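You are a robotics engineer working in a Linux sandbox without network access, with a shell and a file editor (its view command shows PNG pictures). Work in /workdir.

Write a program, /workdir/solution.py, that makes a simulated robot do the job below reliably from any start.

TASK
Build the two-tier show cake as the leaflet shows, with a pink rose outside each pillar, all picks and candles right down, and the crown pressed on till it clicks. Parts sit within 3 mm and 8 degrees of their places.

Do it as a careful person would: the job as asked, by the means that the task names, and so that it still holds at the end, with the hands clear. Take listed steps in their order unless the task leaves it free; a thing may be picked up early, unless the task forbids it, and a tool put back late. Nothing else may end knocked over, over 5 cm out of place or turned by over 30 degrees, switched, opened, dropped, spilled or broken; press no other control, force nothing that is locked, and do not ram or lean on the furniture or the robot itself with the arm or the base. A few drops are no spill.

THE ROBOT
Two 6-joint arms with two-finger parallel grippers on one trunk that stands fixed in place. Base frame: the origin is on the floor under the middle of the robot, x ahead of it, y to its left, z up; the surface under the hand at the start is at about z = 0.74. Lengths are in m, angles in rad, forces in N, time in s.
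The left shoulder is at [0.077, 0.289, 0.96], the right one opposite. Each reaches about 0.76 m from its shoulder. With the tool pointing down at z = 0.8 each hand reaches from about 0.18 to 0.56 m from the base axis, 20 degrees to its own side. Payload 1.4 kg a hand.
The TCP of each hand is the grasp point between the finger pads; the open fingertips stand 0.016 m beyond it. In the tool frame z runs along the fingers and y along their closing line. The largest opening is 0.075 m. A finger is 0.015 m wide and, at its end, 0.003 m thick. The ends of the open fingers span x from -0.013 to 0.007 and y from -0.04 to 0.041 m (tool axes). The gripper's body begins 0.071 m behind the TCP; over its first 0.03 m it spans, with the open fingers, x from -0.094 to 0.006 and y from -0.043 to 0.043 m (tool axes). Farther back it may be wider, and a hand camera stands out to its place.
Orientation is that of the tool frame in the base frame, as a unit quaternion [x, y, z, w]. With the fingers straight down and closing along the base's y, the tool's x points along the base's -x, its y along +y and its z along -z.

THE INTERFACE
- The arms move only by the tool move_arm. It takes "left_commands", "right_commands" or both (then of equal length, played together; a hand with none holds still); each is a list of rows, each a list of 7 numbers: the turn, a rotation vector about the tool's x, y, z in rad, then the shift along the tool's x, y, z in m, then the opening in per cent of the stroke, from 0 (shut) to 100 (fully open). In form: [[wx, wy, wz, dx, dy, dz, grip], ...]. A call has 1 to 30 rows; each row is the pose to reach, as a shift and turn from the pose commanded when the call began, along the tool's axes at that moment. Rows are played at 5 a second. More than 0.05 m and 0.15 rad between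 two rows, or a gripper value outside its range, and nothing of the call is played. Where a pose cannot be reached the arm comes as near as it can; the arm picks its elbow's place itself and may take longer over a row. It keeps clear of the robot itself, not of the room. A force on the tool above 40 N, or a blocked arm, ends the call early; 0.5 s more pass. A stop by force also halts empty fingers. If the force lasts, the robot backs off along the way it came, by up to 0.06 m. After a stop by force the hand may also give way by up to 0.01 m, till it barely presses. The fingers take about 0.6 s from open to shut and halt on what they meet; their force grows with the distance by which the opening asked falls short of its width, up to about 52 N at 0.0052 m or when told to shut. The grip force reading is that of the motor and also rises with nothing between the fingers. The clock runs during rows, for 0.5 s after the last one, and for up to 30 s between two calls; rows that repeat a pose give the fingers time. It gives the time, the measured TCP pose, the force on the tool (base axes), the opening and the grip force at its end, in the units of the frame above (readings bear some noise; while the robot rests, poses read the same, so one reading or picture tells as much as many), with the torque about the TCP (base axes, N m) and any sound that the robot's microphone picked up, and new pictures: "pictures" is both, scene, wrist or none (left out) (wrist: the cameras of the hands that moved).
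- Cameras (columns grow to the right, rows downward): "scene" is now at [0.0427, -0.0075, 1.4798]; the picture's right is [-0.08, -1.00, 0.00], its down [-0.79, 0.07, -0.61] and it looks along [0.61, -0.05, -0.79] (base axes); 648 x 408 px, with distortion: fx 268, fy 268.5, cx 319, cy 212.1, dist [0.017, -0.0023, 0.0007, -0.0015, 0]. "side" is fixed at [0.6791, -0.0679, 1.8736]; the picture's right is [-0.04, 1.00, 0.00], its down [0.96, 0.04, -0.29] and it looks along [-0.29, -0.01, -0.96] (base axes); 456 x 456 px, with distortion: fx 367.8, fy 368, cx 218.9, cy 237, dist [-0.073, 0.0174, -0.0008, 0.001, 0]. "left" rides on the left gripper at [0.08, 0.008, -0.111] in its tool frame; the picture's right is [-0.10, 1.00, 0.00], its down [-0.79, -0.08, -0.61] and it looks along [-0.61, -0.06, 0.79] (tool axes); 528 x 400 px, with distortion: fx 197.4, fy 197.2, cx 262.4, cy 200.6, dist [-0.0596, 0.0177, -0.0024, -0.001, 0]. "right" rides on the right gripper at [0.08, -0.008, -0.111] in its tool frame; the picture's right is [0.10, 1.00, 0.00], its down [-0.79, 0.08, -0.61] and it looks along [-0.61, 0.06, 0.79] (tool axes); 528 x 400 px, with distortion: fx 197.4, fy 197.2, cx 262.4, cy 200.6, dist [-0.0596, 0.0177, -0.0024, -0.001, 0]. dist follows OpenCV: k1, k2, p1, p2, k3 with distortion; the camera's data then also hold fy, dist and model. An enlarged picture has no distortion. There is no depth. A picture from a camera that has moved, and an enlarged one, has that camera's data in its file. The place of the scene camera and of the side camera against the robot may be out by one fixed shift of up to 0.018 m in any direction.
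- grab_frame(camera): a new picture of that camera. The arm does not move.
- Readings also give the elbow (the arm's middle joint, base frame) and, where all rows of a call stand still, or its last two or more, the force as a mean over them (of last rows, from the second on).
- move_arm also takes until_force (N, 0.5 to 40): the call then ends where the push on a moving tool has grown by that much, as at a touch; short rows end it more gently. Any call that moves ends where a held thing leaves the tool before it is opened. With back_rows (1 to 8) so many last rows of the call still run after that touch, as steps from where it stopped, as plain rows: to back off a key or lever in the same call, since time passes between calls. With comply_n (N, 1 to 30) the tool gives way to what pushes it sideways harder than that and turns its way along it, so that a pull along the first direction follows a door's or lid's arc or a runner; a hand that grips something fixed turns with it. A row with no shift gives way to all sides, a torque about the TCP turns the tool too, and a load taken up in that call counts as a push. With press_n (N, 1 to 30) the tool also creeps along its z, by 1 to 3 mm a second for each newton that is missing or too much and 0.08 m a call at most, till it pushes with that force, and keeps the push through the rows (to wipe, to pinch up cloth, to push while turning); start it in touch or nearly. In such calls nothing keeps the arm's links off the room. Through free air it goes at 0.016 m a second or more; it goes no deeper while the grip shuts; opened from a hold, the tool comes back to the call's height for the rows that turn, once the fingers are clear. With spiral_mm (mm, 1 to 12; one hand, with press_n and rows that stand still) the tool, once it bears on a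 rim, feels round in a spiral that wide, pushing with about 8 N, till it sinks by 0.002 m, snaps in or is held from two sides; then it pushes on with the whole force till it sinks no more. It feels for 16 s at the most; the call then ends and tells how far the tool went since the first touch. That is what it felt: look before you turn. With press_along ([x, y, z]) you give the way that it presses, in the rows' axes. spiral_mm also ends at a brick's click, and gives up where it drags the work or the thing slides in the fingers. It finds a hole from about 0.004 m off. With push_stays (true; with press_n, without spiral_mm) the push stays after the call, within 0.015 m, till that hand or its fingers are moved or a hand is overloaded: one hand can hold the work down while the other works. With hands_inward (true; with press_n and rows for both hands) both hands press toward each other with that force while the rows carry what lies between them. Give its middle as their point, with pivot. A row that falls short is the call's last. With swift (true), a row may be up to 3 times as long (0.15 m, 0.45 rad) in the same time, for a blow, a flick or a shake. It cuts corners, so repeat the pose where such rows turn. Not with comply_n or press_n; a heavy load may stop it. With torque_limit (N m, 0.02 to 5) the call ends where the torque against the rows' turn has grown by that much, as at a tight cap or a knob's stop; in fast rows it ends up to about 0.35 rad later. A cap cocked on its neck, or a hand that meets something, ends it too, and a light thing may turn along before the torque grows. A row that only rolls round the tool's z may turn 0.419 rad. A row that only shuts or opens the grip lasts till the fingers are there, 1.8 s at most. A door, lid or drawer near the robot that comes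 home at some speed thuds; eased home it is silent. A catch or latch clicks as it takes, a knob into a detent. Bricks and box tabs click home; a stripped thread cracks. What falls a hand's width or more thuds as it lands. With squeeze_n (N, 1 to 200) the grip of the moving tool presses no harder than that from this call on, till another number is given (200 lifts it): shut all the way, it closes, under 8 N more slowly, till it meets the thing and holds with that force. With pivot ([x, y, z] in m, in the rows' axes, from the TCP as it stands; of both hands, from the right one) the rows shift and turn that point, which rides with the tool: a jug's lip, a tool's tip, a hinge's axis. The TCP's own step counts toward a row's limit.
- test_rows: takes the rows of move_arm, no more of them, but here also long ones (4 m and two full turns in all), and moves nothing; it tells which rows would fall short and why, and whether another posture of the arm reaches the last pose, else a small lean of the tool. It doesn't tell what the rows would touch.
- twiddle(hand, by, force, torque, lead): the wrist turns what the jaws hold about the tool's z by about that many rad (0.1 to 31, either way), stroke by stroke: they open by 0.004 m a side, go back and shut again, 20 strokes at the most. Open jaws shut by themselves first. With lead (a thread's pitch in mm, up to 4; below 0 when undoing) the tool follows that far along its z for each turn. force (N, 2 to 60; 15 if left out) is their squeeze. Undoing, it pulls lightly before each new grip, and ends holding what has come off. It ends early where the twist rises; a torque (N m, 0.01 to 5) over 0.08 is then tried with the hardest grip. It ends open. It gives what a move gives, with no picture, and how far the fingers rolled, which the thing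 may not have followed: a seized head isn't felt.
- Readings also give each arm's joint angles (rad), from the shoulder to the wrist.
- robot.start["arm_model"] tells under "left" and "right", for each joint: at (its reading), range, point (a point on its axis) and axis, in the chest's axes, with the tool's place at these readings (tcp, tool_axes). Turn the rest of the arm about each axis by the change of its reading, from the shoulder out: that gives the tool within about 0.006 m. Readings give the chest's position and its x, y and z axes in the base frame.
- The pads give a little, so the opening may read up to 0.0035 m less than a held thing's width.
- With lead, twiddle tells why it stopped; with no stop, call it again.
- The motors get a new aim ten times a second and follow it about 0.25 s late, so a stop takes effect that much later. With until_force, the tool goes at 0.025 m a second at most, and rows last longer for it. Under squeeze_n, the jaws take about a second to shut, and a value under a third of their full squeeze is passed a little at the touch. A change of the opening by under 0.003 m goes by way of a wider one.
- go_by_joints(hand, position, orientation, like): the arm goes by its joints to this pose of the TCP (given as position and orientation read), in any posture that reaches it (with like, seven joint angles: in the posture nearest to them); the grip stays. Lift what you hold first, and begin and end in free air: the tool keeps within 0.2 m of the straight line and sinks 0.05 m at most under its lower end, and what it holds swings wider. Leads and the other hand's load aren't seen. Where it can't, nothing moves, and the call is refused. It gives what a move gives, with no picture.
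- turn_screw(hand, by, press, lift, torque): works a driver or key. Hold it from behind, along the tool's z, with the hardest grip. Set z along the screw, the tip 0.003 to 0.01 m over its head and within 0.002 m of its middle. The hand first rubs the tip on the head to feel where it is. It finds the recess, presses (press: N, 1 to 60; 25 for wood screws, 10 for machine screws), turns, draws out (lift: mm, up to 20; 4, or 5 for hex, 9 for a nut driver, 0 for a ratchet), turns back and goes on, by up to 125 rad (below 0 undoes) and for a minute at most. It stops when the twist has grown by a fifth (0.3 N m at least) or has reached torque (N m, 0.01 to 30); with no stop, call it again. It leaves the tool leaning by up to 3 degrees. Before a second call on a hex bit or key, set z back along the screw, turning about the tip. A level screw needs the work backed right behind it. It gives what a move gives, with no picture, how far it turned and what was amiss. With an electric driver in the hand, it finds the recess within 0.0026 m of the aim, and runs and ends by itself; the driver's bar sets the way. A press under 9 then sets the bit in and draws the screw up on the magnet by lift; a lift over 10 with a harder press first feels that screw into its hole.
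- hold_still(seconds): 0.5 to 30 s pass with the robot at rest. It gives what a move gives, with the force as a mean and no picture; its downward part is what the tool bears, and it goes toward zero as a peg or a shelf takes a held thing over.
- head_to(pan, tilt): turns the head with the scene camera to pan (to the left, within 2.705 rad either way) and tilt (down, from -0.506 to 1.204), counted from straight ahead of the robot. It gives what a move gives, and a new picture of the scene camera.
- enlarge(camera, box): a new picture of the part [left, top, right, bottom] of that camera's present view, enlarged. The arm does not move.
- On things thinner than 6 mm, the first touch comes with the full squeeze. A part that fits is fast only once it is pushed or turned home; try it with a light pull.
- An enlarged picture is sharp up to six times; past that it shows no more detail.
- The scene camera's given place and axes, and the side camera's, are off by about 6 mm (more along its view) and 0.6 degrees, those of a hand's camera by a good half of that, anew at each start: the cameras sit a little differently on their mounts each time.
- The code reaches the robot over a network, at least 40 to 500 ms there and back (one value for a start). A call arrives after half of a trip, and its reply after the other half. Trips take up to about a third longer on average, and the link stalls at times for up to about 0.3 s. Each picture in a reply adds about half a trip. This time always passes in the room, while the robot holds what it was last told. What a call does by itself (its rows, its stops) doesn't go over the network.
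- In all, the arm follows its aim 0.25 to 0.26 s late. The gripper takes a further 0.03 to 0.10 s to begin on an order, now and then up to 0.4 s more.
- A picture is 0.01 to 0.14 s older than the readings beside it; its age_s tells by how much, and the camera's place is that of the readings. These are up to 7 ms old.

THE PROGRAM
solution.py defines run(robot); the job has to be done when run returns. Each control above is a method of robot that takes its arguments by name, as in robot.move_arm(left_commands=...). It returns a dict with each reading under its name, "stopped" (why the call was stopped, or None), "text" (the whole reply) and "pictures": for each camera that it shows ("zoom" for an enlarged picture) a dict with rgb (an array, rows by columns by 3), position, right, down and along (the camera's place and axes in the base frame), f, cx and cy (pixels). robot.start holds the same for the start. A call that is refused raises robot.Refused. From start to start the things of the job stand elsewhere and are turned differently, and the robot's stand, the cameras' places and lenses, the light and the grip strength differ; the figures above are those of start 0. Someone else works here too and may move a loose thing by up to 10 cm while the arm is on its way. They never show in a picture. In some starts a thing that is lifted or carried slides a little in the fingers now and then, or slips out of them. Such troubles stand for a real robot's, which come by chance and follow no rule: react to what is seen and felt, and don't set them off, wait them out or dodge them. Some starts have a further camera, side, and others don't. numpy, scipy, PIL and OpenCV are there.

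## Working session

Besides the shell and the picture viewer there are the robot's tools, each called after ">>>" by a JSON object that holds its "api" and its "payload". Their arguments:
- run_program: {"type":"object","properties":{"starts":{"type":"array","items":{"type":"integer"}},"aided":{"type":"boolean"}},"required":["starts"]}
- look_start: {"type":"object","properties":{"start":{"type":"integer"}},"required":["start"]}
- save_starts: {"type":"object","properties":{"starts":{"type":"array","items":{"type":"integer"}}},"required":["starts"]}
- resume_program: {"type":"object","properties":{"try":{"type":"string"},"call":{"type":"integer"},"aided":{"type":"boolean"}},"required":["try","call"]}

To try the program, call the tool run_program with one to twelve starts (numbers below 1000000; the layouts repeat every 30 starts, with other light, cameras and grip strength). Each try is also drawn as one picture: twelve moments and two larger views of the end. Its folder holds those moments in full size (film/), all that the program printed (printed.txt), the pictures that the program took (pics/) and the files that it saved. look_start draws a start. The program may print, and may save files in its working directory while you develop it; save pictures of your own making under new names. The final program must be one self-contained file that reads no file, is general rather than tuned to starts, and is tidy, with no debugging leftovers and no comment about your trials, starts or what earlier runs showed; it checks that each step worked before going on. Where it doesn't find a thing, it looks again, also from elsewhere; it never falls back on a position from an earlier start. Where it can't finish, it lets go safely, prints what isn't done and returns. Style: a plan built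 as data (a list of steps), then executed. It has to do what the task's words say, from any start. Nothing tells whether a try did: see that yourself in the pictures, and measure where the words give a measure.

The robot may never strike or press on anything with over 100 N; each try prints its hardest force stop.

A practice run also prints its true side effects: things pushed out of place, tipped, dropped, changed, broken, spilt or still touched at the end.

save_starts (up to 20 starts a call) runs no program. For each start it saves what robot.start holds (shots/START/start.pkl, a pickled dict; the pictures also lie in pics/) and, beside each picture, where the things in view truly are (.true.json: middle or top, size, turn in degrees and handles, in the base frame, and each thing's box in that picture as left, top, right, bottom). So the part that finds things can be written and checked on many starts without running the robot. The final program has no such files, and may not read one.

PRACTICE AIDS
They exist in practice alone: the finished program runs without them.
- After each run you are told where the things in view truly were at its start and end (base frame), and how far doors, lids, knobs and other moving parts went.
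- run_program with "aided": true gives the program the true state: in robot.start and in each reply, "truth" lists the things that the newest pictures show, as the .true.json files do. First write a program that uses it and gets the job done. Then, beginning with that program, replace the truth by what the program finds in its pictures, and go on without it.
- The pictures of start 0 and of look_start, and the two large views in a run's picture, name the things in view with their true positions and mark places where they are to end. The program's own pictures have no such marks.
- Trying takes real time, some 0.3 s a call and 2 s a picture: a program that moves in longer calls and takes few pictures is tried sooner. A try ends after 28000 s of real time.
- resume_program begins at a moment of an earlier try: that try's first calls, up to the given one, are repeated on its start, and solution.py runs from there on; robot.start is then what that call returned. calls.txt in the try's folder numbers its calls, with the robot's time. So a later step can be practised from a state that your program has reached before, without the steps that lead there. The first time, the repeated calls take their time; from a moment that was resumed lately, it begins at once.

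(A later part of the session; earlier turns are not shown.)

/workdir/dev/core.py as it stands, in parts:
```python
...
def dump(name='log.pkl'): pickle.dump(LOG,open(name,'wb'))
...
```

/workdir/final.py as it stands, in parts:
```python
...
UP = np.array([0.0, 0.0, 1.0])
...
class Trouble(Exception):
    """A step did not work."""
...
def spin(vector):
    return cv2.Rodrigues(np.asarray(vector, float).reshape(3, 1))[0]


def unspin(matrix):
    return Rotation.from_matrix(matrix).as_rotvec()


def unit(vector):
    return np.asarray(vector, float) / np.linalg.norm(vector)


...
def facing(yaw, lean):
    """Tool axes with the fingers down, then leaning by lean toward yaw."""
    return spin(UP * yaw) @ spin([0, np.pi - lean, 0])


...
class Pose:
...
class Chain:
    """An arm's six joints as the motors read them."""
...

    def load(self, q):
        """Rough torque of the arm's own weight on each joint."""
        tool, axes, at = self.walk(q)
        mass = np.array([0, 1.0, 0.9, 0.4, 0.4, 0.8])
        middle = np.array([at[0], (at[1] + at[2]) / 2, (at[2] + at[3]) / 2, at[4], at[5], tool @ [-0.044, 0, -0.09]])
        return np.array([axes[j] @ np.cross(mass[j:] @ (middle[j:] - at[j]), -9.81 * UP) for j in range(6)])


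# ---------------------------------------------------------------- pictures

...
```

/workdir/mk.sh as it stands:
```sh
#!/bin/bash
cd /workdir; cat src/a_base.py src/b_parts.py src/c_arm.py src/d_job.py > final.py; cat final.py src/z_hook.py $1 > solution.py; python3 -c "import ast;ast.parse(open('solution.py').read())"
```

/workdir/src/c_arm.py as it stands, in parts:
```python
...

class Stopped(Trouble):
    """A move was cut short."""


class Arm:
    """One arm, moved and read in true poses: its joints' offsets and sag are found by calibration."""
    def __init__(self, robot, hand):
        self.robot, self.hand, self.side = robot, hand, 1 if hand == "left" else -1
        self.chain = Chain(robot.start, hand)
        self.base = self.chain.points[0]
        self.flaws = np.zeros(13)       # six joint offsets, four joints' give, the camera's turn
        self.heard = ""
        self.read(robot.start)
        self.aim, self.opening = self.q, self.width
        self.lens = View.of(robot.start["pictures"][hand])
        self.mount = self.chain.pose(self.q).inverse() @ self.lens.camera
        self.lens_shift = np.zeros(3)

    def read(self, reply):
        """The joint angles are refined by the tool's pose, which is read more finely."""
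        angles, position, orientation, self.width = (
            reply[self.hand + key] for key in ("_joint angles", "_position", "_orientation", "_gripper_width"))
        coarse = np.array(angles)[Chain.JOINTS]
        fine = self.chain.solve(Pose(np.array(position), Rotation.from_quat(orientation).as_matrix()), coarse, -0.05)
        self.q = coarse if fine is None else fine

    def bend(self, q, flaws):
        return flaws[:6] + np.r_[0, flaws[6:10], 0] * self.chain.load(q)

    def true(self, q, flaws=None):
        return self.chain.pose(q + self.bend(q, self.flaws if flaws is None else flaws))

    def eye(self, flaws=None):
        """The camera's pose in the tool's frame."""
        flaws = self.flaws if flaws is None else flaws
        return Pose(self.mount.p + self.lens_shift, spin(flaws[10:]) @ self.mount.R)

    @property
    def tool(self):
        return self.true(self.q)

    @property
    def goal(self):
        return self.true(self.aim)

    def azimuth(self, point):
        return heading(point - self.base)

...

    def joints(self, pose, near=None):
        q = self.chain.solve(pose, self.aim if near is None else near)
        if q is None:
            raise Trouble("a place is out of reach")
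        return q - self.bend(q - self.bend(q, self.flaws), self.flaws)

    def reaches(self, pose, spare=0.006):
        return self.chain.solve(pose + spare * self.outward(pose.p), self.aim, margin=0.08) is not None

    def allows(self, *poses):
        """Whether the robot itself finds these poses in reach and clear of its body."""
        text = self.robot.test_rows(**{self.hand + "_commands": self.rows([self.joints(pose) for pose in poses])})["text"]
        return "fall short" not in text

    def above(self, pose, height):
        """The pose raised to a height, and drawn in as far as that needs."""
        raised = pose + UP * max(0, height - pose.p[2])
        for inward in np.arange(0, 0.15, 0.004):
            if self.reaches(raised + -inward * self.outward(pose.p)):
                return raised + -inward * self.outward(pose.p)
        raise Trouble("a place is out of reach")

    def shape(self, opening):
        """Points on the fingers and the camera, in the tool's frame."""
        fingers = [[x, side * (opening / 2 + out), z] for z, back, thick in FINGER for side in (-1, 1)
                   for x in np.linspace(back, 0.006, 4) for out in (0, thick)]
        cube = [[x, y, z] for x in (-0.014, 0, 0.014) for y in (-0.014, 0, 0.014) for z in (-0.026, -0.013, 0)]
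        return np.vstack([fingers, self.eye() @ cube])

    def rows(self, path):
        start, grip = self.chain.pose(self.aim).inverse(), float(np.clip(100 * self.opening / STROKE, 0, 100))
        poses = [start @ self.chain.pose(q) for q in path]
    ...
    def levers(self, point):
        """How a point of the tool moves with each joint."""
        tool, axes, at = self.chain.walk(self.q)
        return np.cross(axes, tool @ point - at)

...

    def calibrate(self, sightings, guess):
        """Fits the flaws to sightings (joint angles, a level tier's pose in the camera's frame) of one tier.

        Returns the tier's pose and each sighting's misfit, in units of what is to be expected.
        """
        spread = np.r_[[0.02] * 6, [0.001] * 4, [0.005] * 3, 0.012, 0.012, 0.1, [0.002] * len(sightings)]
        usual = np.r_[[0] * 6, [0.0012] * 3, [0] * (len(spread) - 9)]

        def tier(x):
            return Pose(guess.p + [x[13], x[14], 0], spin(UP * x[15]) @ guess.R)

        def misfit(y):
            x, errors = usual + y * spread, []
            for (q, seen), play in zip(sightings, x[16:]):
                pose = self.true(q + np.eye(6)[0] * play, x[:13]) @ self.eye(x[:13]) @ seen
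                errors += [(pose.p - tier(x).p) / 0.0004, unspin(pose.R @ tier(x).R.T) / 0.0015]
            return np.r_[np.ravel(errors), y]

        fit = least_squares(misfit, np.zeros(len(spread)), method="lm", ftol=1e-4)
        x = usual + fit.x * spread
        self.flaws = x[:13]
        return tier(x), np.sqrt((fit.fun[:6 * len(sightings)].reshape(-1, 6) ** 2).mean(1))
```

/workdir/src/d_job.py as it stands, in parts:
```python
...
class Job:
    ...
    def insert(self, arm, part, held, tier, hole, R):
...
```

```bash
cd /workdir; mkdir -p old3; cp src/*.py old3/; cp final.py old3/final_old.py
python3 - <<'EOF'
import re
s=open('src/a_base.py').read()
a=s.index('    def load(self, q):'); b=s.index('# ---------------------------------------------------------------- pictures')
s=s[:a]+'''    def sway(self, q):
        """How far the true angles lie from those read, for one unit of each of the arm's flaws.

        These are six offsets, the give of four joints under the arm's weight and a shift of the tool.
        """
        tool, axes, at = self.walk(q)
        mass = np.array([0, 1.0, 0.9, 0.4, 0.4, 0.8])
        middle = np.array([at[0], (at[1] + at[2]) / 2, (at[2] + at[3]) / 2, at[4], at[5], tool @ [-0.044, 0, -0.09]])
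        load = [axes[j] @ np.cross(mass[j:] @ (middle[j:] - at[j]), -9.81 * UP) for j in range(6)]
        J = np.vstack([np.cross(axes, tool.p - at).T, 0.2 * axes.T])
        return np.hstack([np.eye(6), np.diag(load)[:, 1:5], np.linalg.solve(J.T @ J + 1e-6 * np.eye(6), J[:3].T)])


'''+s[b:]
s=s.replace('''as_matrix())

    def walk(self, q):''','''as_matrix())
        upper, fore = np.cross(self.axes[2], np.diff(self.points[1:4], axis=0))
        self.straight = self.limits[2, 0] = self.rest[2] - np.arccos(unit(upper) @ unit(fore))      # of the elbow

    def walk(self, q):''')
open('src/a_base.py','w').write(s)

s=open('src/c_arm.py').read()
s=s.replace('''        self.flaws = np.zeros(13)       # six joint offsets, four joints' give, the camera's turn
''','''        self.flaws, self.lens_turn, self.lens_shift = FLAWS, np.zeros(3), np.zeros(3)
''').replace('''        self.lens_shift = np.zeros(3)

''','''
''')
a=s.index('    def bend(self, q, flaws):'); b=s.index('    @property\n    def tool(self):')
s=s[:a]+'''    def angles(self, q):
        """The true joint angles for those read."""
        return q + self.chain.sway(q) @ self.flaws

    def true(self, q):
        return self.chain.pose(self.angles(q))

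    @property
    def eye(self):
        """The camera's pose in the tool's frame."""
        return Pose(self.mount.p + self.lens_shift, spin(self.lens_turn) @ self.mount.R)

'''+s[b:]
s=s.replace('self.eye()','self.eye')
a=s.index('    def joints(self, pose, near=None):'); b=s.index('    def allows(self')
s=s[:a]+'''    def joints(self, pose, near=None):
        """The angles that are read when the tool is truly at a pose."""
        def solve(goal, start):
            q = self.chain.solve(goal, start)
            if q is None:
                raise Trouble("a place is out of reach")
            return q

        q = solve(pose, self.aim if near is None else near)
        read = self.chain.pose(q - self.chain.sway(q)[:, :10] @ self.flaws[:10]) + -self.flaws[10:]
        for _ in range(6):
            q = solve(read, q)
            here = self.true(q)
            if np.linalg.norm(pose.p - here.p) < 5e-5:
                break
            read = Pose(read.p + pose.p - here.p, pose.R @ here.R.T @ read.R)
        return q

    def elbow(self, pose):
        """How far the elbow is from straight at a pose; zero if that is out of reach."""
        try:
            q = self.joints(pose)
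        except Trouble:
            return 0.0
        both, (low, high) = np.array([q, self.angles(q)]), self.chain.limits.T
        return both[:, 2].min() - self.chain.straight if (np.minimum(both - low, high - both) > 0.06).all() else 0.0

    def reaches(self, pose):
        return self.elbow(pose) > BENT

'''+s[b:]
s=s.replace("tool, axes, at = self.chain.walk(self.q)\n        return np.cross(axes, tool @ point - at)","tool, axes, at = self.chain.walk(self.angles(self.q))\n        return np.cross(axes, tool @ point - at)")
a=s.index('    def calibrate(self, sightings, guess):')
s=s[:a]+'''    def calibrate(self, sightings, guess, leeway):
        """Fits the flaws to sightings (joint angles, a level tier's pose in the camera's frame) of one tier.

        Returns the tier's pose, near guess by about leeway, and each sighting's misfit in units of what is usual.
        """
        spread = np.r_[FLAW_SPREAD, [0.005] * 3, leeway, leeway, 8 * leeway, [0.002] * len(sightings)]
        usual = np.r_[FLAWS, np.zeros(len(spread) - len(FLAWS))]
        sways = [self.chain.sway(q) for q, _ in sightings]
        front = Pose(TRUEST * [1, self.side, 1], facing(0, 0))
        home = self.chain.solve(front, self.chain.rest)
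        home_sway = self.chain.sway(home)

        def apply(y):
            x = usual + y * spread
            self.flaws, self.lens_turn = x[:13], x[13:16]
            return Pose(guess.p + [x[16], x[17], 0], spin(UP * x[18]) @ guess.R), x[19:]

        def misfit(y):
            (tier, plays), eye, errors = apply(y), self.eye, []
            for (q, seen), sway, play in zip(sightings, sways, plays):
                pose = self.chain.pose(q + sway @ self.flaws + np.eye(6)[0] * play) @ eye @ seen
                errors += [(pose.p - tier.p) / 0.0004, unspin(pose.R @ tier.R.T) / 0.0015]
            return np.r_[np.ravel(errors), (self.chain.pose(home + home_sway @ self.flaws).p - front.p) / 0.004, y]

        fit = least_squares(misfit, np.zeros(len(spread)), method="lm", ftol=1e-4)
        return apply(fit.x)[0], np.sqrt((fit.fun[:6 * len(sightings)].reshape(-1, 6) ** 2).mean(1))
'''
s=s.replace('''

class Stopped''','''BENT = 0.42                                 # the elbow stays this far from straight, where the arm is ill to steer
FLAWS = np.array([0, -0.017, 0, 0, 0, 0, 0.0012, 0.002, 0.0025, 0.0003, 0, 0, 0])       # see Chain.sway
FLAW_SPREAD = np.array([0.02, 0.012, 0.012, 0.05, 0.04, 0.05, 0.0006, 0.0006, 0.0006, 0.0003, 0.02, 0.02, 0.01])
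TRUEST = np.array([0.32, 0.11, 0.98])       # in front of the trunk the flaws shift the tool least


class Stopped''')
open('src/c_arm.py','w').write(s)
EOF
sed -i 's/\.eye()/.eye/g' src/d_job.py; ./mk.sh
cat > tmp/cal8.py <<'EOF'
import sys,time; sys.path.insert(0,'tmp')
from cal1 import *
D=pickle.load(open('tmp/cal.pkl','rb')); UP=F.UP
class R: pass
out=[]
for s,d in D.items():
    r=R(); r.start=pickle.load(open('shots/%d/start.pkl'%s,'rb'))
    ps=[]
    for old,sg,ex in ((d['a'],d['sg'],d['ex'][:3 if s==14 else 4]),(*d['right'],[])):
        a=F.Arm(r,old.hand); a.mount=old.mount; a.lens_shift=old.lens_shift
        t=time.time(); p,m=a.calibrate(sg,d['P'],0.012); t=time.time()-t
        er=[((a.true(q)@a.eye@seen).p-p.p)*1e3 for q,seen in ex]
        print(s,a.hand[0],'%.1fs'%t,round(np.degrees(a.chain.straight),1),((p.p-d['T'])[:2]*1e3).round(1),np.degrees(a.flaws[:6]).round(1),(a.flaws[10:]*1e3).round(0),m.max().round(1),'ex',np.linalg.norm(er,axis=1).round(1) if er else '')
        ps.append(p)
        p,m=a.calibrate(sg+ex,F.Pose(np.r_[d['T'][:2],0.806],p.R),0.001); out.append((s,a.hand,a.flaws,a.lens_turn))
        worst=0
        for x in np.arange(0.35,0.7,0.01):
            P=F.Pose(np.array([x,0,0.85]),F.facing(a.azimuth(np.array([x,0,0.85])),0.6))
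            if a.reaches(P): worst=max(worst,np.linalg.norm(a.true(a.joints(P)).p-P.p)); xm=x
        print('      inverse err %.2f mm, reach x %.2f'%(worst*1e3,xm))
    print('   mean err',(((ps[0].p+ps[1].p)/2-d['T'])[:2]*1e3).round(1),'yaw diff',np.degrees(ps[0].yaw-ps[1].yaw).round(2))
pickle.dump(out,open('tmp/flaws.pkl','wb'))
EOF
python3 tmp/cal8.py
```

```text
2 l 0.5s 13.8 [-13.9  -1.4] [-0.4 -0.8  0.5  5.2 -0.6 -2.4] [ 8. -4. -1.] 2.3 ex [ 4.3  1.8  1.  10. ]
      inverse err 0.05 mm, reach x 0.59
2 r 0.6s 13.8 [0.8 8.9] [-0.  -1.4  0.8 -0.4 -0.  -4. ] [4. 9. 3.] 2.8 ex 
      inverse err 0.01 mm, reach x 0.59
   mean err [-6.5  3.7] yaw diff 0.66
3 l 0.3s 13.8 [-6.6 -1. ] [ 0.2 -1.   0.3  2.   0.6  1.9] [5. 1. 2.] 2.1 ex [1.8 1.4 0.9 2.8]
      inverse err 0.01 mm, reach x 0.59
3 r 0.4s 13.8 [0.4 3.4] [ 0.1 -1.2  0.3 -0.4 -0.5 -1.1] [2. 1. 2.] 2.0 ex 
      inverse err 0.00 mm, reach x 0.59
   mean err [-3.1  1.2] yaw diff -0.27
5 l 0.6s 13.8 [16.2 -3.8] [ 0.7 -1.5  0.  -3.1  2.5 -2.8] [ 2. -6.  1.] 2.1 ex [1.4 1.  0.9 2.6]
      inverse err 0.02 mm, reach x 0.57
5 r 0.6s 13.8 [16.2  3. ] [ 0.6 -1.5 -0.2 -2.8  3.3  2.4] [2. 6. 1.] 2.3 ex 
      inverse err 0.03 mm, reach x 0.57
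   mean err [16.2 -0.4] yaw diff 0.45
8 l 0.4s 13.8 [10.3 -4.5] [ 0.  -1.4  0.1 -1.6  0.7 -1.9] [ 3. -6. -0.] 2.0 ex [0.8 0.9 1.1 2.7]
      inverse err 0.03 mm, reach x 0.58
8 r 0.4s 13.8 [7.5 2.9] [-0.1 -1.5  0.4 -1.4  0.8  4.2] [2. 2. 3.] 3.0 ex 
      inverse err 0.01 mm, reach x 0.58
   mean err [ 8.9 -0.8] yaw diff 0.46
9 l 0.5s 13.7 [ 4.  -1.6] [ 0.2 -1.   0.3  1.   2.7 -3.4] [  7. -10.   3.] 2.3 ex [1.7 1.2 1.2 1.3]
      inverse err 0.02 mm, reach x 0.59
9 r 0.4s 13.8 [9.8 4.2] [ 0.6 -1.1  0.2 -3.7  0.4 -0.3] [-2. -1.  4.] 2.2 ex 
      inverse err 0.04 mm, reach x 0.57
   mean err [6.9 1.3] yaw diff 0.2
10 l 0.4s 13.8 [5.8 2.2] [ 0.2 -0.8 -0.6 -3.4 -0.6  1.6] [-8.  8.  2.] 1.8 ex [0.9 0.9 1.1 3.3]
      inverse err 0.05 mm, reach x 0.57
10 r 0.5s 13.8 [ 5.  -0.8] [ 0.  -1.4  0.6 -0.6  1.3  3.6] [3. 1. 2.] 1.8 ex 
      inverse err 0.00 mm, reach x 0.59
   mean err [5.4 0.7] yaw diff -0.03
11 l 0.4s 13.7 [-2.5 -1.6] [ 0.3 -1.  -0.1  2.5  1.5  0.6] [ 7. -3. -0.] 1.6 ex [1.  0.6 0.7 1.3]
      inverse err 0.03 mm, reach x 0.59
11 r 0.6s 13.8 [16.2  8.9] [ 1.6 -1.5 -0.1 -3.   5.2  1.8] [ 6. 10.  1.] 2.1 ex 
      inverse err 0.04 mm, reach x 0.58
   mean err [6.8 3.7] yaw diff -0.12
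12 l 0.4s 13.8 [2.6 0.7] [-0.5 -0.9  0.1 -0.9 -0.9 -0.5] [-1.  1.  3.] 2.0 ex [1.5 1.3 1.1 2. ]
      inverse err 0.01 mm, reach x 0.58
12 r 0.5s 13.8 [ 7.7 -0. ] [-0.1 -1.4 -0.  -3.2 -0.7  1.7] [-5. -4.  1.] 1.5 ex 
      inverse err 0.03 mm, reach x 0.57
   mean err [5.1 0.3] yaw diff 0.26
14 l 0.5s 13.8 [-9.4  2.3] [-1.4 -0.4 -0.3  2.4 -3.2  0.3] [-1.  5. -0.] 2.2 ex [1.6 0.8 1.2]
      inverse err 0.01 mm, reach x 0.59
14 r 0.3s 13.8 [5.9 1.8] [ 0.6 -0.9  0.3 -3.8  0.8 -3.4] [-5.  0.  5.] 1.6 ex 
      inverse err 0.02 mm, reach x 0.58
   mean err [-1.8  2. ] yaw diff -0.33
15 l 0.5s 13.8 [13.8 -0.4] [-0.4 -1.1  0.2 -2.5  0.7 -2.2] [ 1. -5.  2.] 2.2 ex [1.3 1.  1.1 2.7]
      inverse err 0.03 mm, reach x 0.58
15 r 0.6s 13.7 [11.8 -2.9] [ 0.3 -1.6  0.7 -6.3 -1.  -0.1] [-9. -9.  5.] 2.1 ex 
      inverse err 0.05 mm, reach x 0.55
   mean err [12.8 -1.6] yaw diff 0.37
16 l 0.7s 13.8 [-16.8  -3.8] [ 0.7 -1.3  0.4  6.3  0.9 -0.3] [16. -1. -4.] 2.0 ex [ 2.9  1.2  1.3 10.6]
      inverse err 0.02 mm, reach x 0.59
16 r 0.4s 13.7 [-1.6  7.7] [ 0.3 -1.1  0.4 -0.  -0.3 -2.9] [3. 4. 2.] 2.2 ex 
      inverse err 0.00 mm, reach x 0.59
   mean err [-9.2  2. ] yaw diff -1.09
17 l 0.5s 13.8 [ 6.5 -0.7] [ 0.1 -1.3 -0.2 -0.6  1.8  2. ] [ 1. -3.  1.] 1.7 ex [1.1 1.1 1.2 3.1]
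      inverse err 0.00 mm, reach x 0.58
17 r 0.3s 13.8 [ 7.6 -2.9] [ 0.7 -1.2 -0.5 -3.5  1.5 -4.3] [-9. -0.  1.] 1.5 ex 
      inverse err 0.04 mm, reach x 0.57
   mean err [ 7.  -1.8] yaw diff 0.46
```

```bash
cd /workdir; sed -i 's/p,m=a.calibrate(sg,d\[.P.\],0.012); t=/p,m=a.calibrate(sg+ex,F.Pose(np.r_[d["T"][:2]+0.008,0.806],d["P"].R),0.012); t=/' tmp/cal8.py; python3 tmp/cal8.py | grep ' l ' | cut -c1-120
python3 - <<'EOF'
import json,glob,numpy as np
for s in range(30):
    th={}
    for f in glob.glob('/workdir/shots/%d/pics/*.true.json'%s):
        for t in json.load(open(f))['things']:
            th[(t['name'],tuple(np.round(t['centre'],3)))]=t
    def g(n): return np.array([k[1][:2] for k in th if n in k[0]]).reshape(-1,2)
    lo=[t for k,t in th.items() if 'lower' in k[0]][0]
    y=g('yellow'); 
    print(s,lo['centre'][:2],round(lo['yaw']),'up',g('upper').ravel(),'yel',len(y),y.min(0) if len(y) else '',y.max(0) if len(y) else '','pink',len(g('pink')),'pil',g('pillar').ravel(), sorted({k[0] for k in th})if s==0 else '')
EOF
```

```text
2 l 0.8s 13.8 [-2.2 -8.3] [-0.8 -0.4  0.   5.6 -0.6 -2.5] [ 17. -13.  -1.] 2.9 ex [0.8 1.3 0.5 1.3]
3 l 0.9s 13.8 [ 3.1 -5.8] [-0.5 -0.3 -0.4  2.5  0.6  2. ] [ 9. -8.  0.] 3.7 ex [0.3 0.9 0.6 0.3]
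5 l 0.4s 13.8 [8.  2.4] [ 1.  -1.1 -0.4 -2.8  2.5 -2.8] [-6.  2.  0.] 2.5 ex [0.5 0.3 0.5 2.5]
8 l 1.3s 13.8 [13.8 -4.2] [-0.6 -0.9 -0.2 -1.6  0.8 -1.9] [  2. -10.   0.] 2.1 ex [0.7 0.5 0.9 2.3]
9 l 0.9s 13.7 [ 4.9 -3.6] [ 0.3 -0.7 -0.1  1.3  2.7 -3.4] [  7. -12.   2.] 2.5 ex [1.4 0.9 1.  1.4]
10 l 0.7s 13.8 [8.8 4.1] [-0.2 -0.6 -1.  -3.2 -0.6  1.6] [-8.  7.  1.] 1.9 ex [0.6 0.6 0.8 2.8]
11 l 1.0s 13.7 [ 0.6 -4.1] [ 0.2 -0.6 -0.4  2.8  1.5  0.6] [ 9. -5. -1.] 1.8 ex [0.5 0.3 0.4 0.6]
12 l 0.6s 13.8 [2.  0.9] [-0.4 -0.7 -0.5 -0.4 -0.9 -0.5] [-2.  2.  1.] 2.1 ex [1.  0.4 0.8 2. ]
14 l 0.8s 13.8 [-14.    4.5] [-0.8  0.  -0.8  2.6 -3.1  0.2] [-4. 12. -1.] 2.2 ex [0.4 0.4 1. ]
15 l 0.7s 13.8 [3.3 2.9] [ 0.7 -0.6 -0.1 -2.5  0.6 -2.2] [-5.  7.  3.] 2.5 ex [0.8 0.4 1.1 2.8]
16 l 0.7s 13.8 [ -4.9 -11.6] [ 0.7 -0.8 -0.1  6.7  1.  -0.4] [26. -8. -4.] 2.8 ex [0.9 0.7 0.8 0.2]
17 l 0.8s 13.8 [3.1 0.6] [ 0.5 -0.7 -0.7 -0.5  1.8  2. ] [-1.  3.  1.] 2.0 ex [1.1 0.9 0.8 2.6]
0 [0.486, -0.009] -91 up [ 0.51  -0.355] yel 6 [0.367 0.205] [0.49  0.279] pink 3 pil [0.531 0.344 0.539 0.287 0.547 0.229] ['blue cake candle', 'cake pillar', 'lower cake tier', 'pink sugar rose', 'upper cake tier', 'yellow sugar rose']
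1 [0.482, 0.009] -85 up [ 0.506 -0.264] yel 6 [0.36  0.218] [0.478 0.279] pink 3 pil [0.533 0.338 0.534 0.28  0.536 0.222] 
2 [0.497, 0.01] -96 up [ 0.481 -0.342] yel 6 [0.357 0.207] [0.478 0.276] pink 3 pil [0.541 0.317 0.535 0.259 0.53  0.201] 
3 [0.486, -0.01] -85 up [ 0.514 -0.287] yel 6 [0.366 0.202] [0.489 0.278] pink 3 pil [0.528 0.345 0.537 0.288 0.547 0.23 ] 
4 [0.48, -0.003] -97 up [ 0.537 -0.37 ] yel 6 [0.366 0.191] [0.483 0.25 ] pink 3 pil [0.539 0.309 0.54  0.251 0.541 0.193] 
5 [0.528, -0.015] -87 up [ 0.518 -0.358] yel 6 [0.365 0.225] [0.484 0.288] pink 3 pil [0.544 0.339 0.542 0.281 0.539 0.223] 
6 [0.533, 0.005] -86 up [ 0.492 -0.302] yel 6 [0.367 0.197] [0.484 0.257] pink 3 pil [0.543 0.312 0.542 0.254 0.541 0.196] 
7 [0.542, 0.012] -90 up [ 0.547 -0.35 ] yel 6 [0.357 0.202] [0.475 0.264] pink 3 pil [0.529 0.324 0.531 0.266 0.533 0.208] 
8 [0.502, -0.019] -95 up [ 0.521 -0.326] yel 6 [0.36  0.204] [0.48  0.269] pink 3 pil [0.542 0.316 0.538 0.258 0.534 0.2  ] 
9 [0.511, -0.007] -104 up [ 0.508 -0.288] yel 6 [0.366 0.211] [0.485 0.275] pink 3 pil [0.546 0.323 0.543 0.265 0.539 0.207] 
10 [0.492, -0.006] -83 up [ 0.505 -0.333] yel 6 [0.366 0.208] [0.487 0.278] pink 3 pil [0.533 0.341 0.539 0.284 0.545 0.226] 
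11 [0.474, 0.007] -83 up [ 0.528 -0.295] yel 6 [0.356 0.207] [0.476 0.274] pink 3 pil [0.539 0.317 0.534 0.259 0.529 0.202] 
12 [0.513, -0.002] -78 up [ 0.49  -0.314] yel 6 [0.373 0.192] [0.489 0.25 ] pink 3 pil [0.547 0.308 0.547 0.25  0.547 0.192] 
13 [0.51, 0.012] -86 up [ 0.527 -0.351] yel 6 [0.363 0.22 ] [0.479 0.279] pink 3 pil [0.536 0.337 0.537 0.279 0.537 0.221] 
14 [0.488, -0.006] -98 up [ 0.49  -0.296] yel 6 [0.363 0.193] [0.483 0.259] pink 3 pil [0.533 0.321 0.537 0.264 0.541 0.206] 
15 [0.507, -0.031] -91 up [ 0.495 -0.29 ] yel 6 [0.357 0.196] [0.483 0.279] pink 3 pil [0.513 0.348 0.526 0.292 0.539 0.235] 
16 [0.487, -0.007] -97 up [ 0.514 -0.331] yel 6 [0.354 0.2  ] [0.472 0.262] pink 3 pil [0.526 0.322 0.528 0.264 0.53  0.206] 
17 [0.524, -0.028] -89 up [ 0.512 -0.294] yel 6 [0.359 0.2  ] [0.478 0.264] pink 3 pil [0.539 0.313 0.536 0.255 0.533 0.197] 
18 [0.484, -0.009] -85 up [ 0.503 -0.314] yel 6 [0.373 0.192] [0.489 0.25 ] pink 3 pil [0.547 0.308 0.547 0.25  0.547 0.192] 
19 [0.523, -0.005] -93 up [ 0.484 -0.313] yel 6 [0.368 0.196] [0.486 0.259] pink 3 pil [0.539 0.319 0.542 0.261 0.544 0.203] 
20 [0.516, -0.009] -82 up [ 0.524 -0.303] yel 6 [0.357 0.195] [0.475 0.256] pink 3 pil [0.534 0.31  0.533 0.252 0.531 0.194] 
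21 [0.468, 0.005] -94 up [ 0.541 -0.338] yel 6 [0.371 0.224] [0.488 0.286] pink 3 pil [0.543 0.345 0.545 0.287 0.546 0.229] 
22 [0.473, -0.003] -102 up [ 0.493 -0.304] yel 6 [0.361 0.232] [0.477 0.29 ] pink 3 pil [0.535 0.348 0.535 0.29  0.535 0.232] 
23 [0.523, 0.002] -87 up [ 0.541 -0.314] yel 6 [0.363 0.214] [0.482 0.278] pink 3 pil [0.543 0.327 0.54  0.269 0.537 0.211] 
24 [0.473, 0.011] -84 up [ 0.521 -0.35 ] yel 6 [0.359 0.197] [0.477 0.26 ] pink 3 pil [0.53  0.32  0.533 0.262 0.535 0.204] 
25 [0.518, 0.001] -92 up [ 0.534 -0.303] yel 6 [0.371 0.201] [0.491 0.267] pink 3 pil [0.541 0.328 0.545 0.271 0.549 0.213] 
26 [0.461, -0.008] -96 up [ 0.534 -0.341] yel 6 [0.366 0.195] [0.483 0.254] pink 3 pil [0.542 0.31  0.541 0.252 0.54  0.194] 
27 [0.484, -0.004] -83 up [ 0.521 -0.346] yel 6 [0.355 0.202] [0.478 0.275] pink 3 pil [0.543 0.31  0.535 0.252 0.528 0.195] 
28 [0.525, 0.0] -97 up [ 0.523 -0.266] yel 6 [0.355 0.205] [0.475 0.271] pink 3 pil [0.537 0.316 0.533 0.258 0.529 0.201] 
29 [0.461, -0.006] -80 up [ 0.548 -0.361] yel 6 [0.371 0.207] [0.488 0.267] pink 3 pil [0.544 0.326 0.545 0.268 0.546 0.21 ] 
```

```bash
cd /workdir; cat runs/023*/printed.txt | grep -E '^   tier \[' | awk '{print $(NF-1)}' | sort -n | uniq -c | tr '\n' ';'; echo; cat runs/023*/printed.txt | grep -E 'seated' | awk '{printf "%.1f\n", $2}' | sort -n | uniq -c | tr '\n' ';'; echo; cat runs/023*/printed.txt | grep -E '^   held' | awk '{printf "%.1f\n", $2}' | sort -n | uniq -c | tr '\n' ';'; echo;  cat runs/023*/printed.txt | grep -E '^   (above|at) ' | awk '{printf "%s %.1f\n", $1, $2}' | sort | uniq -c | tr '\n' ';'; echo; grep -h -A22 '== crown' runs/023_start11/printed.txt | cut -c1-170; grep -h -E "^   head" runs/023*/printed.txt | awk 'NR%2==1' | cut -c1-50 | tr '\n' ' '; ls -d runs/023*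 | tr '\n' ' '
```

```text
      1 0.25;      4 0.5;      1 0.62;      3 0.67;      4 0.75;     16 0.78;     13 0.8;     11 0.83;      1 0.86;      4 0.88;     15 0.89;      4 0.9;     40 1.0;
      2 0.0;      1 0.1;      3 0.4;      3 0.5;      1 0.6;     18 0.7;     62 0.8;     26 0.9;
      1 0.2;      2 0.3;     16 0.4;     82 0.5;    151 0.6;    112 0.7;     49 0.8;
      1 above 0.1;      2 above 0.6;      1 above 0.7;     22 above 0.8;     99 above 0.9;      1 at 0.4;      3 at 0.6;     15 at 0.7;    111 at 0.8;    181 at 0.9;
== crown 535 1059.4
crown t 1059.4 535
   plan 0.0 [28.  0.  0.]
   above 0.57 [ 0.4254 -0.3791  0.7651] [ 0.5  0.8 -0.9]
   at 0.59 [0.6 0.5 0.2] z -0.8 err [  0.1   0.8 -20. ]
   at 0.66 [ 0.1  0.2 -0.1] z -0.9 err [-0.5  1.  -0.5]
   at 0.65 [0.1 0.2 0.2] z -0.6 err [ 0.1 -0.1  0.2]
   width 0.0271
   post 0.73 [ 3.  -0.8 -1. ]
   held 0.44 0.46 moved [-0.1  0.9 -0.4] [-0.7  0.6] post 0.75 [-0.2  1.  -0.7] tilt 1.2 err [  0.3  -0.1 -11.1]
   held 0.44 0.47 moved [ 0.1  0.8 -0.4] [-0.7  0.4] post 0.61 [ 0.6  0.5 -0.1] tilt 1.8 err [-0.4 -0.4 -0.5]
   depth 0.6 [1.5 0. ] then 0.9   BLOCKED
   held 0.43 0.46 moved [ 0.   0.8 -0.4] [-0.7  0.4] post 0.66 [ 0.3 -1.7 -0.5] tilt 1.4 err [ 3.3 -0.6 -6.6]
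   held 0.43 0.46 moved [-0.3  0.8 -0.3] [-0.6  0.5] post 0.76 [-0.1  0.4 -0.5] tilt 1.0 err [ -1.    0.1 -10.9]
   held 0.44 0.47 moved [ 0.   0.8 -0.3] [-0.7  0.3] post 0.64 [-0.   0.  -0.5] tilt 1.3 err [-0.5 -0.4 -2.1]
   depth 0.2 [ 0.7 -0.6] then 0.2   BLOCKED
   held 0.44 0.46 moved [ 0.   0.8 -0.4] [-0.8  0.4] post 0.71 [-0.7 -1.3 -0.8] tilt 0.9 err [  0.4  -1.  -10.6]
   held 0.43 0.46 moved [ 0.   0.8 -0.4] [-0.8  0.4] post 0.71 [-0.2 -0.5 -0.7] tilt 1.3 err [-0.3 -0.9 -7.9]
   held 0.48 0.49 moved [ 0.1  0.8 -0.4] [-0.8  0.3] post 0.58 [0.5 0.1 0.1] tilt 1.8 err [ 1.4 -0.3 -0.4]
   held 0.45 0.46 moved [ 0.1  0.8 -0.4] [-0.7  0.2] post 0.62 [-0.1  0.7 -0.5] tilt 1.7 err [-0.6  0.8 -3.4]
   depth -0.4 [ 1.3 -0.8] then -0.1   BLOCKED
   held 0.43 0.46 moved [-0.1  0.8 -0.4] [-0.7  0.3] post 0.76 [-0.   0.5 -0.5] tilt 1.1 err [  1.2  -0.1 -10.6]
   held 0.43 0.47 moved [-0.1  0.8 -0.3] [-0.7  0.3] post 0.69 [ 0.   0.4 -0.4] tilt 1.1 err [ 0.5 -0.2 -5.1]
   head [ 0.5026 -0.0075  0.806 ] 0.11893026800437    head [ 0.4724 -0.0031  0.806 ] 2.21509148450354    head [0.5106 0.0058 0.806 ] 0.19495172610747385    head [ 0.4932 -0.0072  0.806 ] -2.2311487319599    head [ 0.5019 -0.0194  0.806 ] 2.10120592848019    head [0.4778 0.0001 0.806 ] -2.1983013143459353    head [ 0.5154 -0.0233  0.806 ] 0.01558896189345    head [0.4994 0.0005 0.806 ] -0.1030103062306503    head [ 0.4759 -0.0072  0.806 ] 2.17804114573891    head [ 0.5437 -0.009   0.806 ] 0.04851672495560    head [ 0.5094 -0.0251  0.806 ] -2.1920937360916    head [0.4999 0.0049 0.806 ] -2.342520835619476 runs/023_start10 runs/023_start11 runs/023_start12 runs/023_start14 runs/023_start15 runs/023_start16 runs/023_start17 runs/023_start2 runs/023_start3 runs/023_start5 runs/023_start8 runs/023_start9 
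```

```bash
cd /workdir; grep -h -A45 '== crown' runs/023_start11/printed.txt | tail -23 | cut -c1-170; for s in 8 15; do grep -h -A25 '== crown' runs/023_start$s/printed.txt | tail -n +8 | cut -c1-170; done; grep -c BLOCKED runs/023*/printed.txt | tr '\n' ' '
```

```text
   width 0.0271
   post 0.73 [ 3.  -0.8 -1. ]
   held 0.44 0.46 moved [-0.1  0.9 -0.4] [-0.7  0.6] post 0.75 [-0.2  1.  -0.7] tilt 1.2 err [  0.3  -0.1 -11.1]
   held 0.44 0.47 moved [ 0.1  0.8 -0.4] [-0.7  0.4] post 0.61 [ 0.6  0.5 -0.1] tilt 1.8 err [-0.4 -0.4 -0.5]
   depth 0.6 [1.5 0. ] then 0.9   BLOCKED
   held 0.43 0.46 moved [ 0.   0.8 -0.4] [-0.7  0.4] post 0.66 [ 0.3 -1.7 -0.5] tilt 1.4 err [ 3.3 -0.6 -6.6]
   held 0.43 0.46 moved [-0.3  0.8 -0.3] [-0.6  0.5] post 0.76 [-0.1  0.4 -0.5] tilt 1.0 err [ -1.    0.1 -10.9]
   held 0.44 0.47 moved [ 0.   0.8 -0.3] [-0.7  0.3] post 0.64 [-0.   0.  -0.5] tilt 1.3 err [-0.5 -0.4 -2.1]
   depth 0.2 [ 0.7 -0.6] then 0.2   BLOCKED
   held 0.44 0.46 moved [ 0.   0.8 -0.4] [-0.8  0.4] post 0.71 [-0.7 -1.3 -0.8] tilt 0.9 err [  0.4  -1.  -10.6]
   held 0.43 0.46 moved [ 0.   0.8 -0.4] [-0.8  0.4] post 0.71 [-0.2 -0.5 -0.7] tilt 1.3 err [-0.3 -0.9 -7.9]
   held 0.48 0.49 moved [ 0.1  0.8 -0.4] [-0.8  0.3] post 0.58 [0.5 0.1 0.1] tilt 1.8 err [ 1.4 -0.3 -0.4]
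   held 0.45 0.46 moved [ 0.1  0.8 -0.4] [-0.7  0.2] post 0.62 [-0.1  0.7 -0.5] tilt 1.7 err [-0.6  0.8 -3.4]
   depth -0.4 [ 1.3 -0.8] then -0.1   BLOCKED
   held 0.43 0.46 moved [-0.1  0.8 -0.4] [-0.7  0.3] post 0.76 [-0.   0.5 -0.5] tilt 1.1 err [  1.2  -0.1 -10.6]
   held 0.43 0.47 moved [-0.1  0.8 -0.3] [-0.7  0.3] post 0.69 [ 0.   0.4 -0.4] tilt 1.1 err [ 0.5 -0.2 -5.1]
   depth 0.3 [ 1.4 -0.7] then 0.1   BLOCKED
   held 0.44 0.45 moved [-0.   0.9 -0.4] [-0.6  0.3] post 0.7 [-0.3 -0.4 -0.6] tilt 0.9 err [ 1.4 -0.5 -9.5]
   held 0.45 0.46 moved [-0.1  0.8 -0.4] [-0.7  0.3] post 0.69 [-0.  -0.5 -0.6] tilt 0.8 err [ 0.3 -0.4 -7.6]
   depth 6.3 [1.1 0.1]   !! 592 1201.5 None ['heard: snap']
 full 7.4 off [-1.   1.4]
post 0.46 [-0.  -0.3 -0. ]    seated 0.61 [-0.8 -0.1 -1.4] 0.7
cpu 121
   post 0.71 [ 0.7 -0.8 -0.3]
   held 0.49 0.51 moved [ 0.8  0.1 -0.2] [-0.7  0.1] post 0.62 [0.1 1.  0.1] tilt 1.2 err [-0.2 -0.7 -4.5]
   held 0.49 0.51 moved [ 0.7  0.  -0.2] [-0.7  0.1] post 0.61 [0.2 0.8 0.1] tilt 1.2 err [-0.  -0.8 -4.5]
   depth 2.8 [-0.  -0.5] then 8.1   !! 596 885.8 None ['heard: snap']
 full 8.4 off [-1.   0.2]
post 0.42 [-0.7  0.3 -0.1]    seated 0.59 [ 0.5 -0.1 -0.5] 0.4
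cpu 89
   width 0.027
   post 0.44 [-2.   0.4 -0.4]
   held 0.55 0.55 moved [0.6 0.4 0.2] [0.  0.1] post 0.21 [-0.3  1.8 -0. ] tilt 3.0 err [6.7 1.1 4.6]
   held 0.55 0.55 moved [0.7 0.3 0.1] [-0.1  0.2] post 0.71 [ 2.6 -0.6  0.4] tilt 0.9 err [-4.8 -2.1 -8.6]
   held 0.51 0.52 moved [0.4 0.3 0.2] [-0.1  0.1] post 0.67 [ 2.4 -1.7  0.4] tilt 0.5 err [-0.2 -1.6 -6.3]
   held 0.52 0.52 moved [0.4 0.4 0.2] [-0.   0.1] post 0.63 [ 2.6 -1.7  0.4] tilt 0.9 err [ 0.6 -0.6 -3.6]
   depth 6.7 [ 0.6 -0. ]   !! 616 923.7 None ['heard: snap']
 full 9.4 off [-1.4  0.3]
post 0.44 [ 1.3 -1.6  0. ]    seated 0.64 [ 0.9 -0.1 -1.6] 0.3
cpu 102
runs/023_start10/printed.txt:0 runs/023_start11/printed.txt:4 runs/023_start12/printed.txt:0 runs/023_start14/printed.txt:0 runs/023_start15/printed.txt:2 runs/023_start16/printed.txt:2 runs/023_start17/printed.txt:1 runs/023_start2/printed.txt:0 runs/023_start3/printed.txt:0 runs/023_start5/printed.txt:0 runs/023_start8/printed.txt:2 runs/023_start9/printed.txt:0 
```

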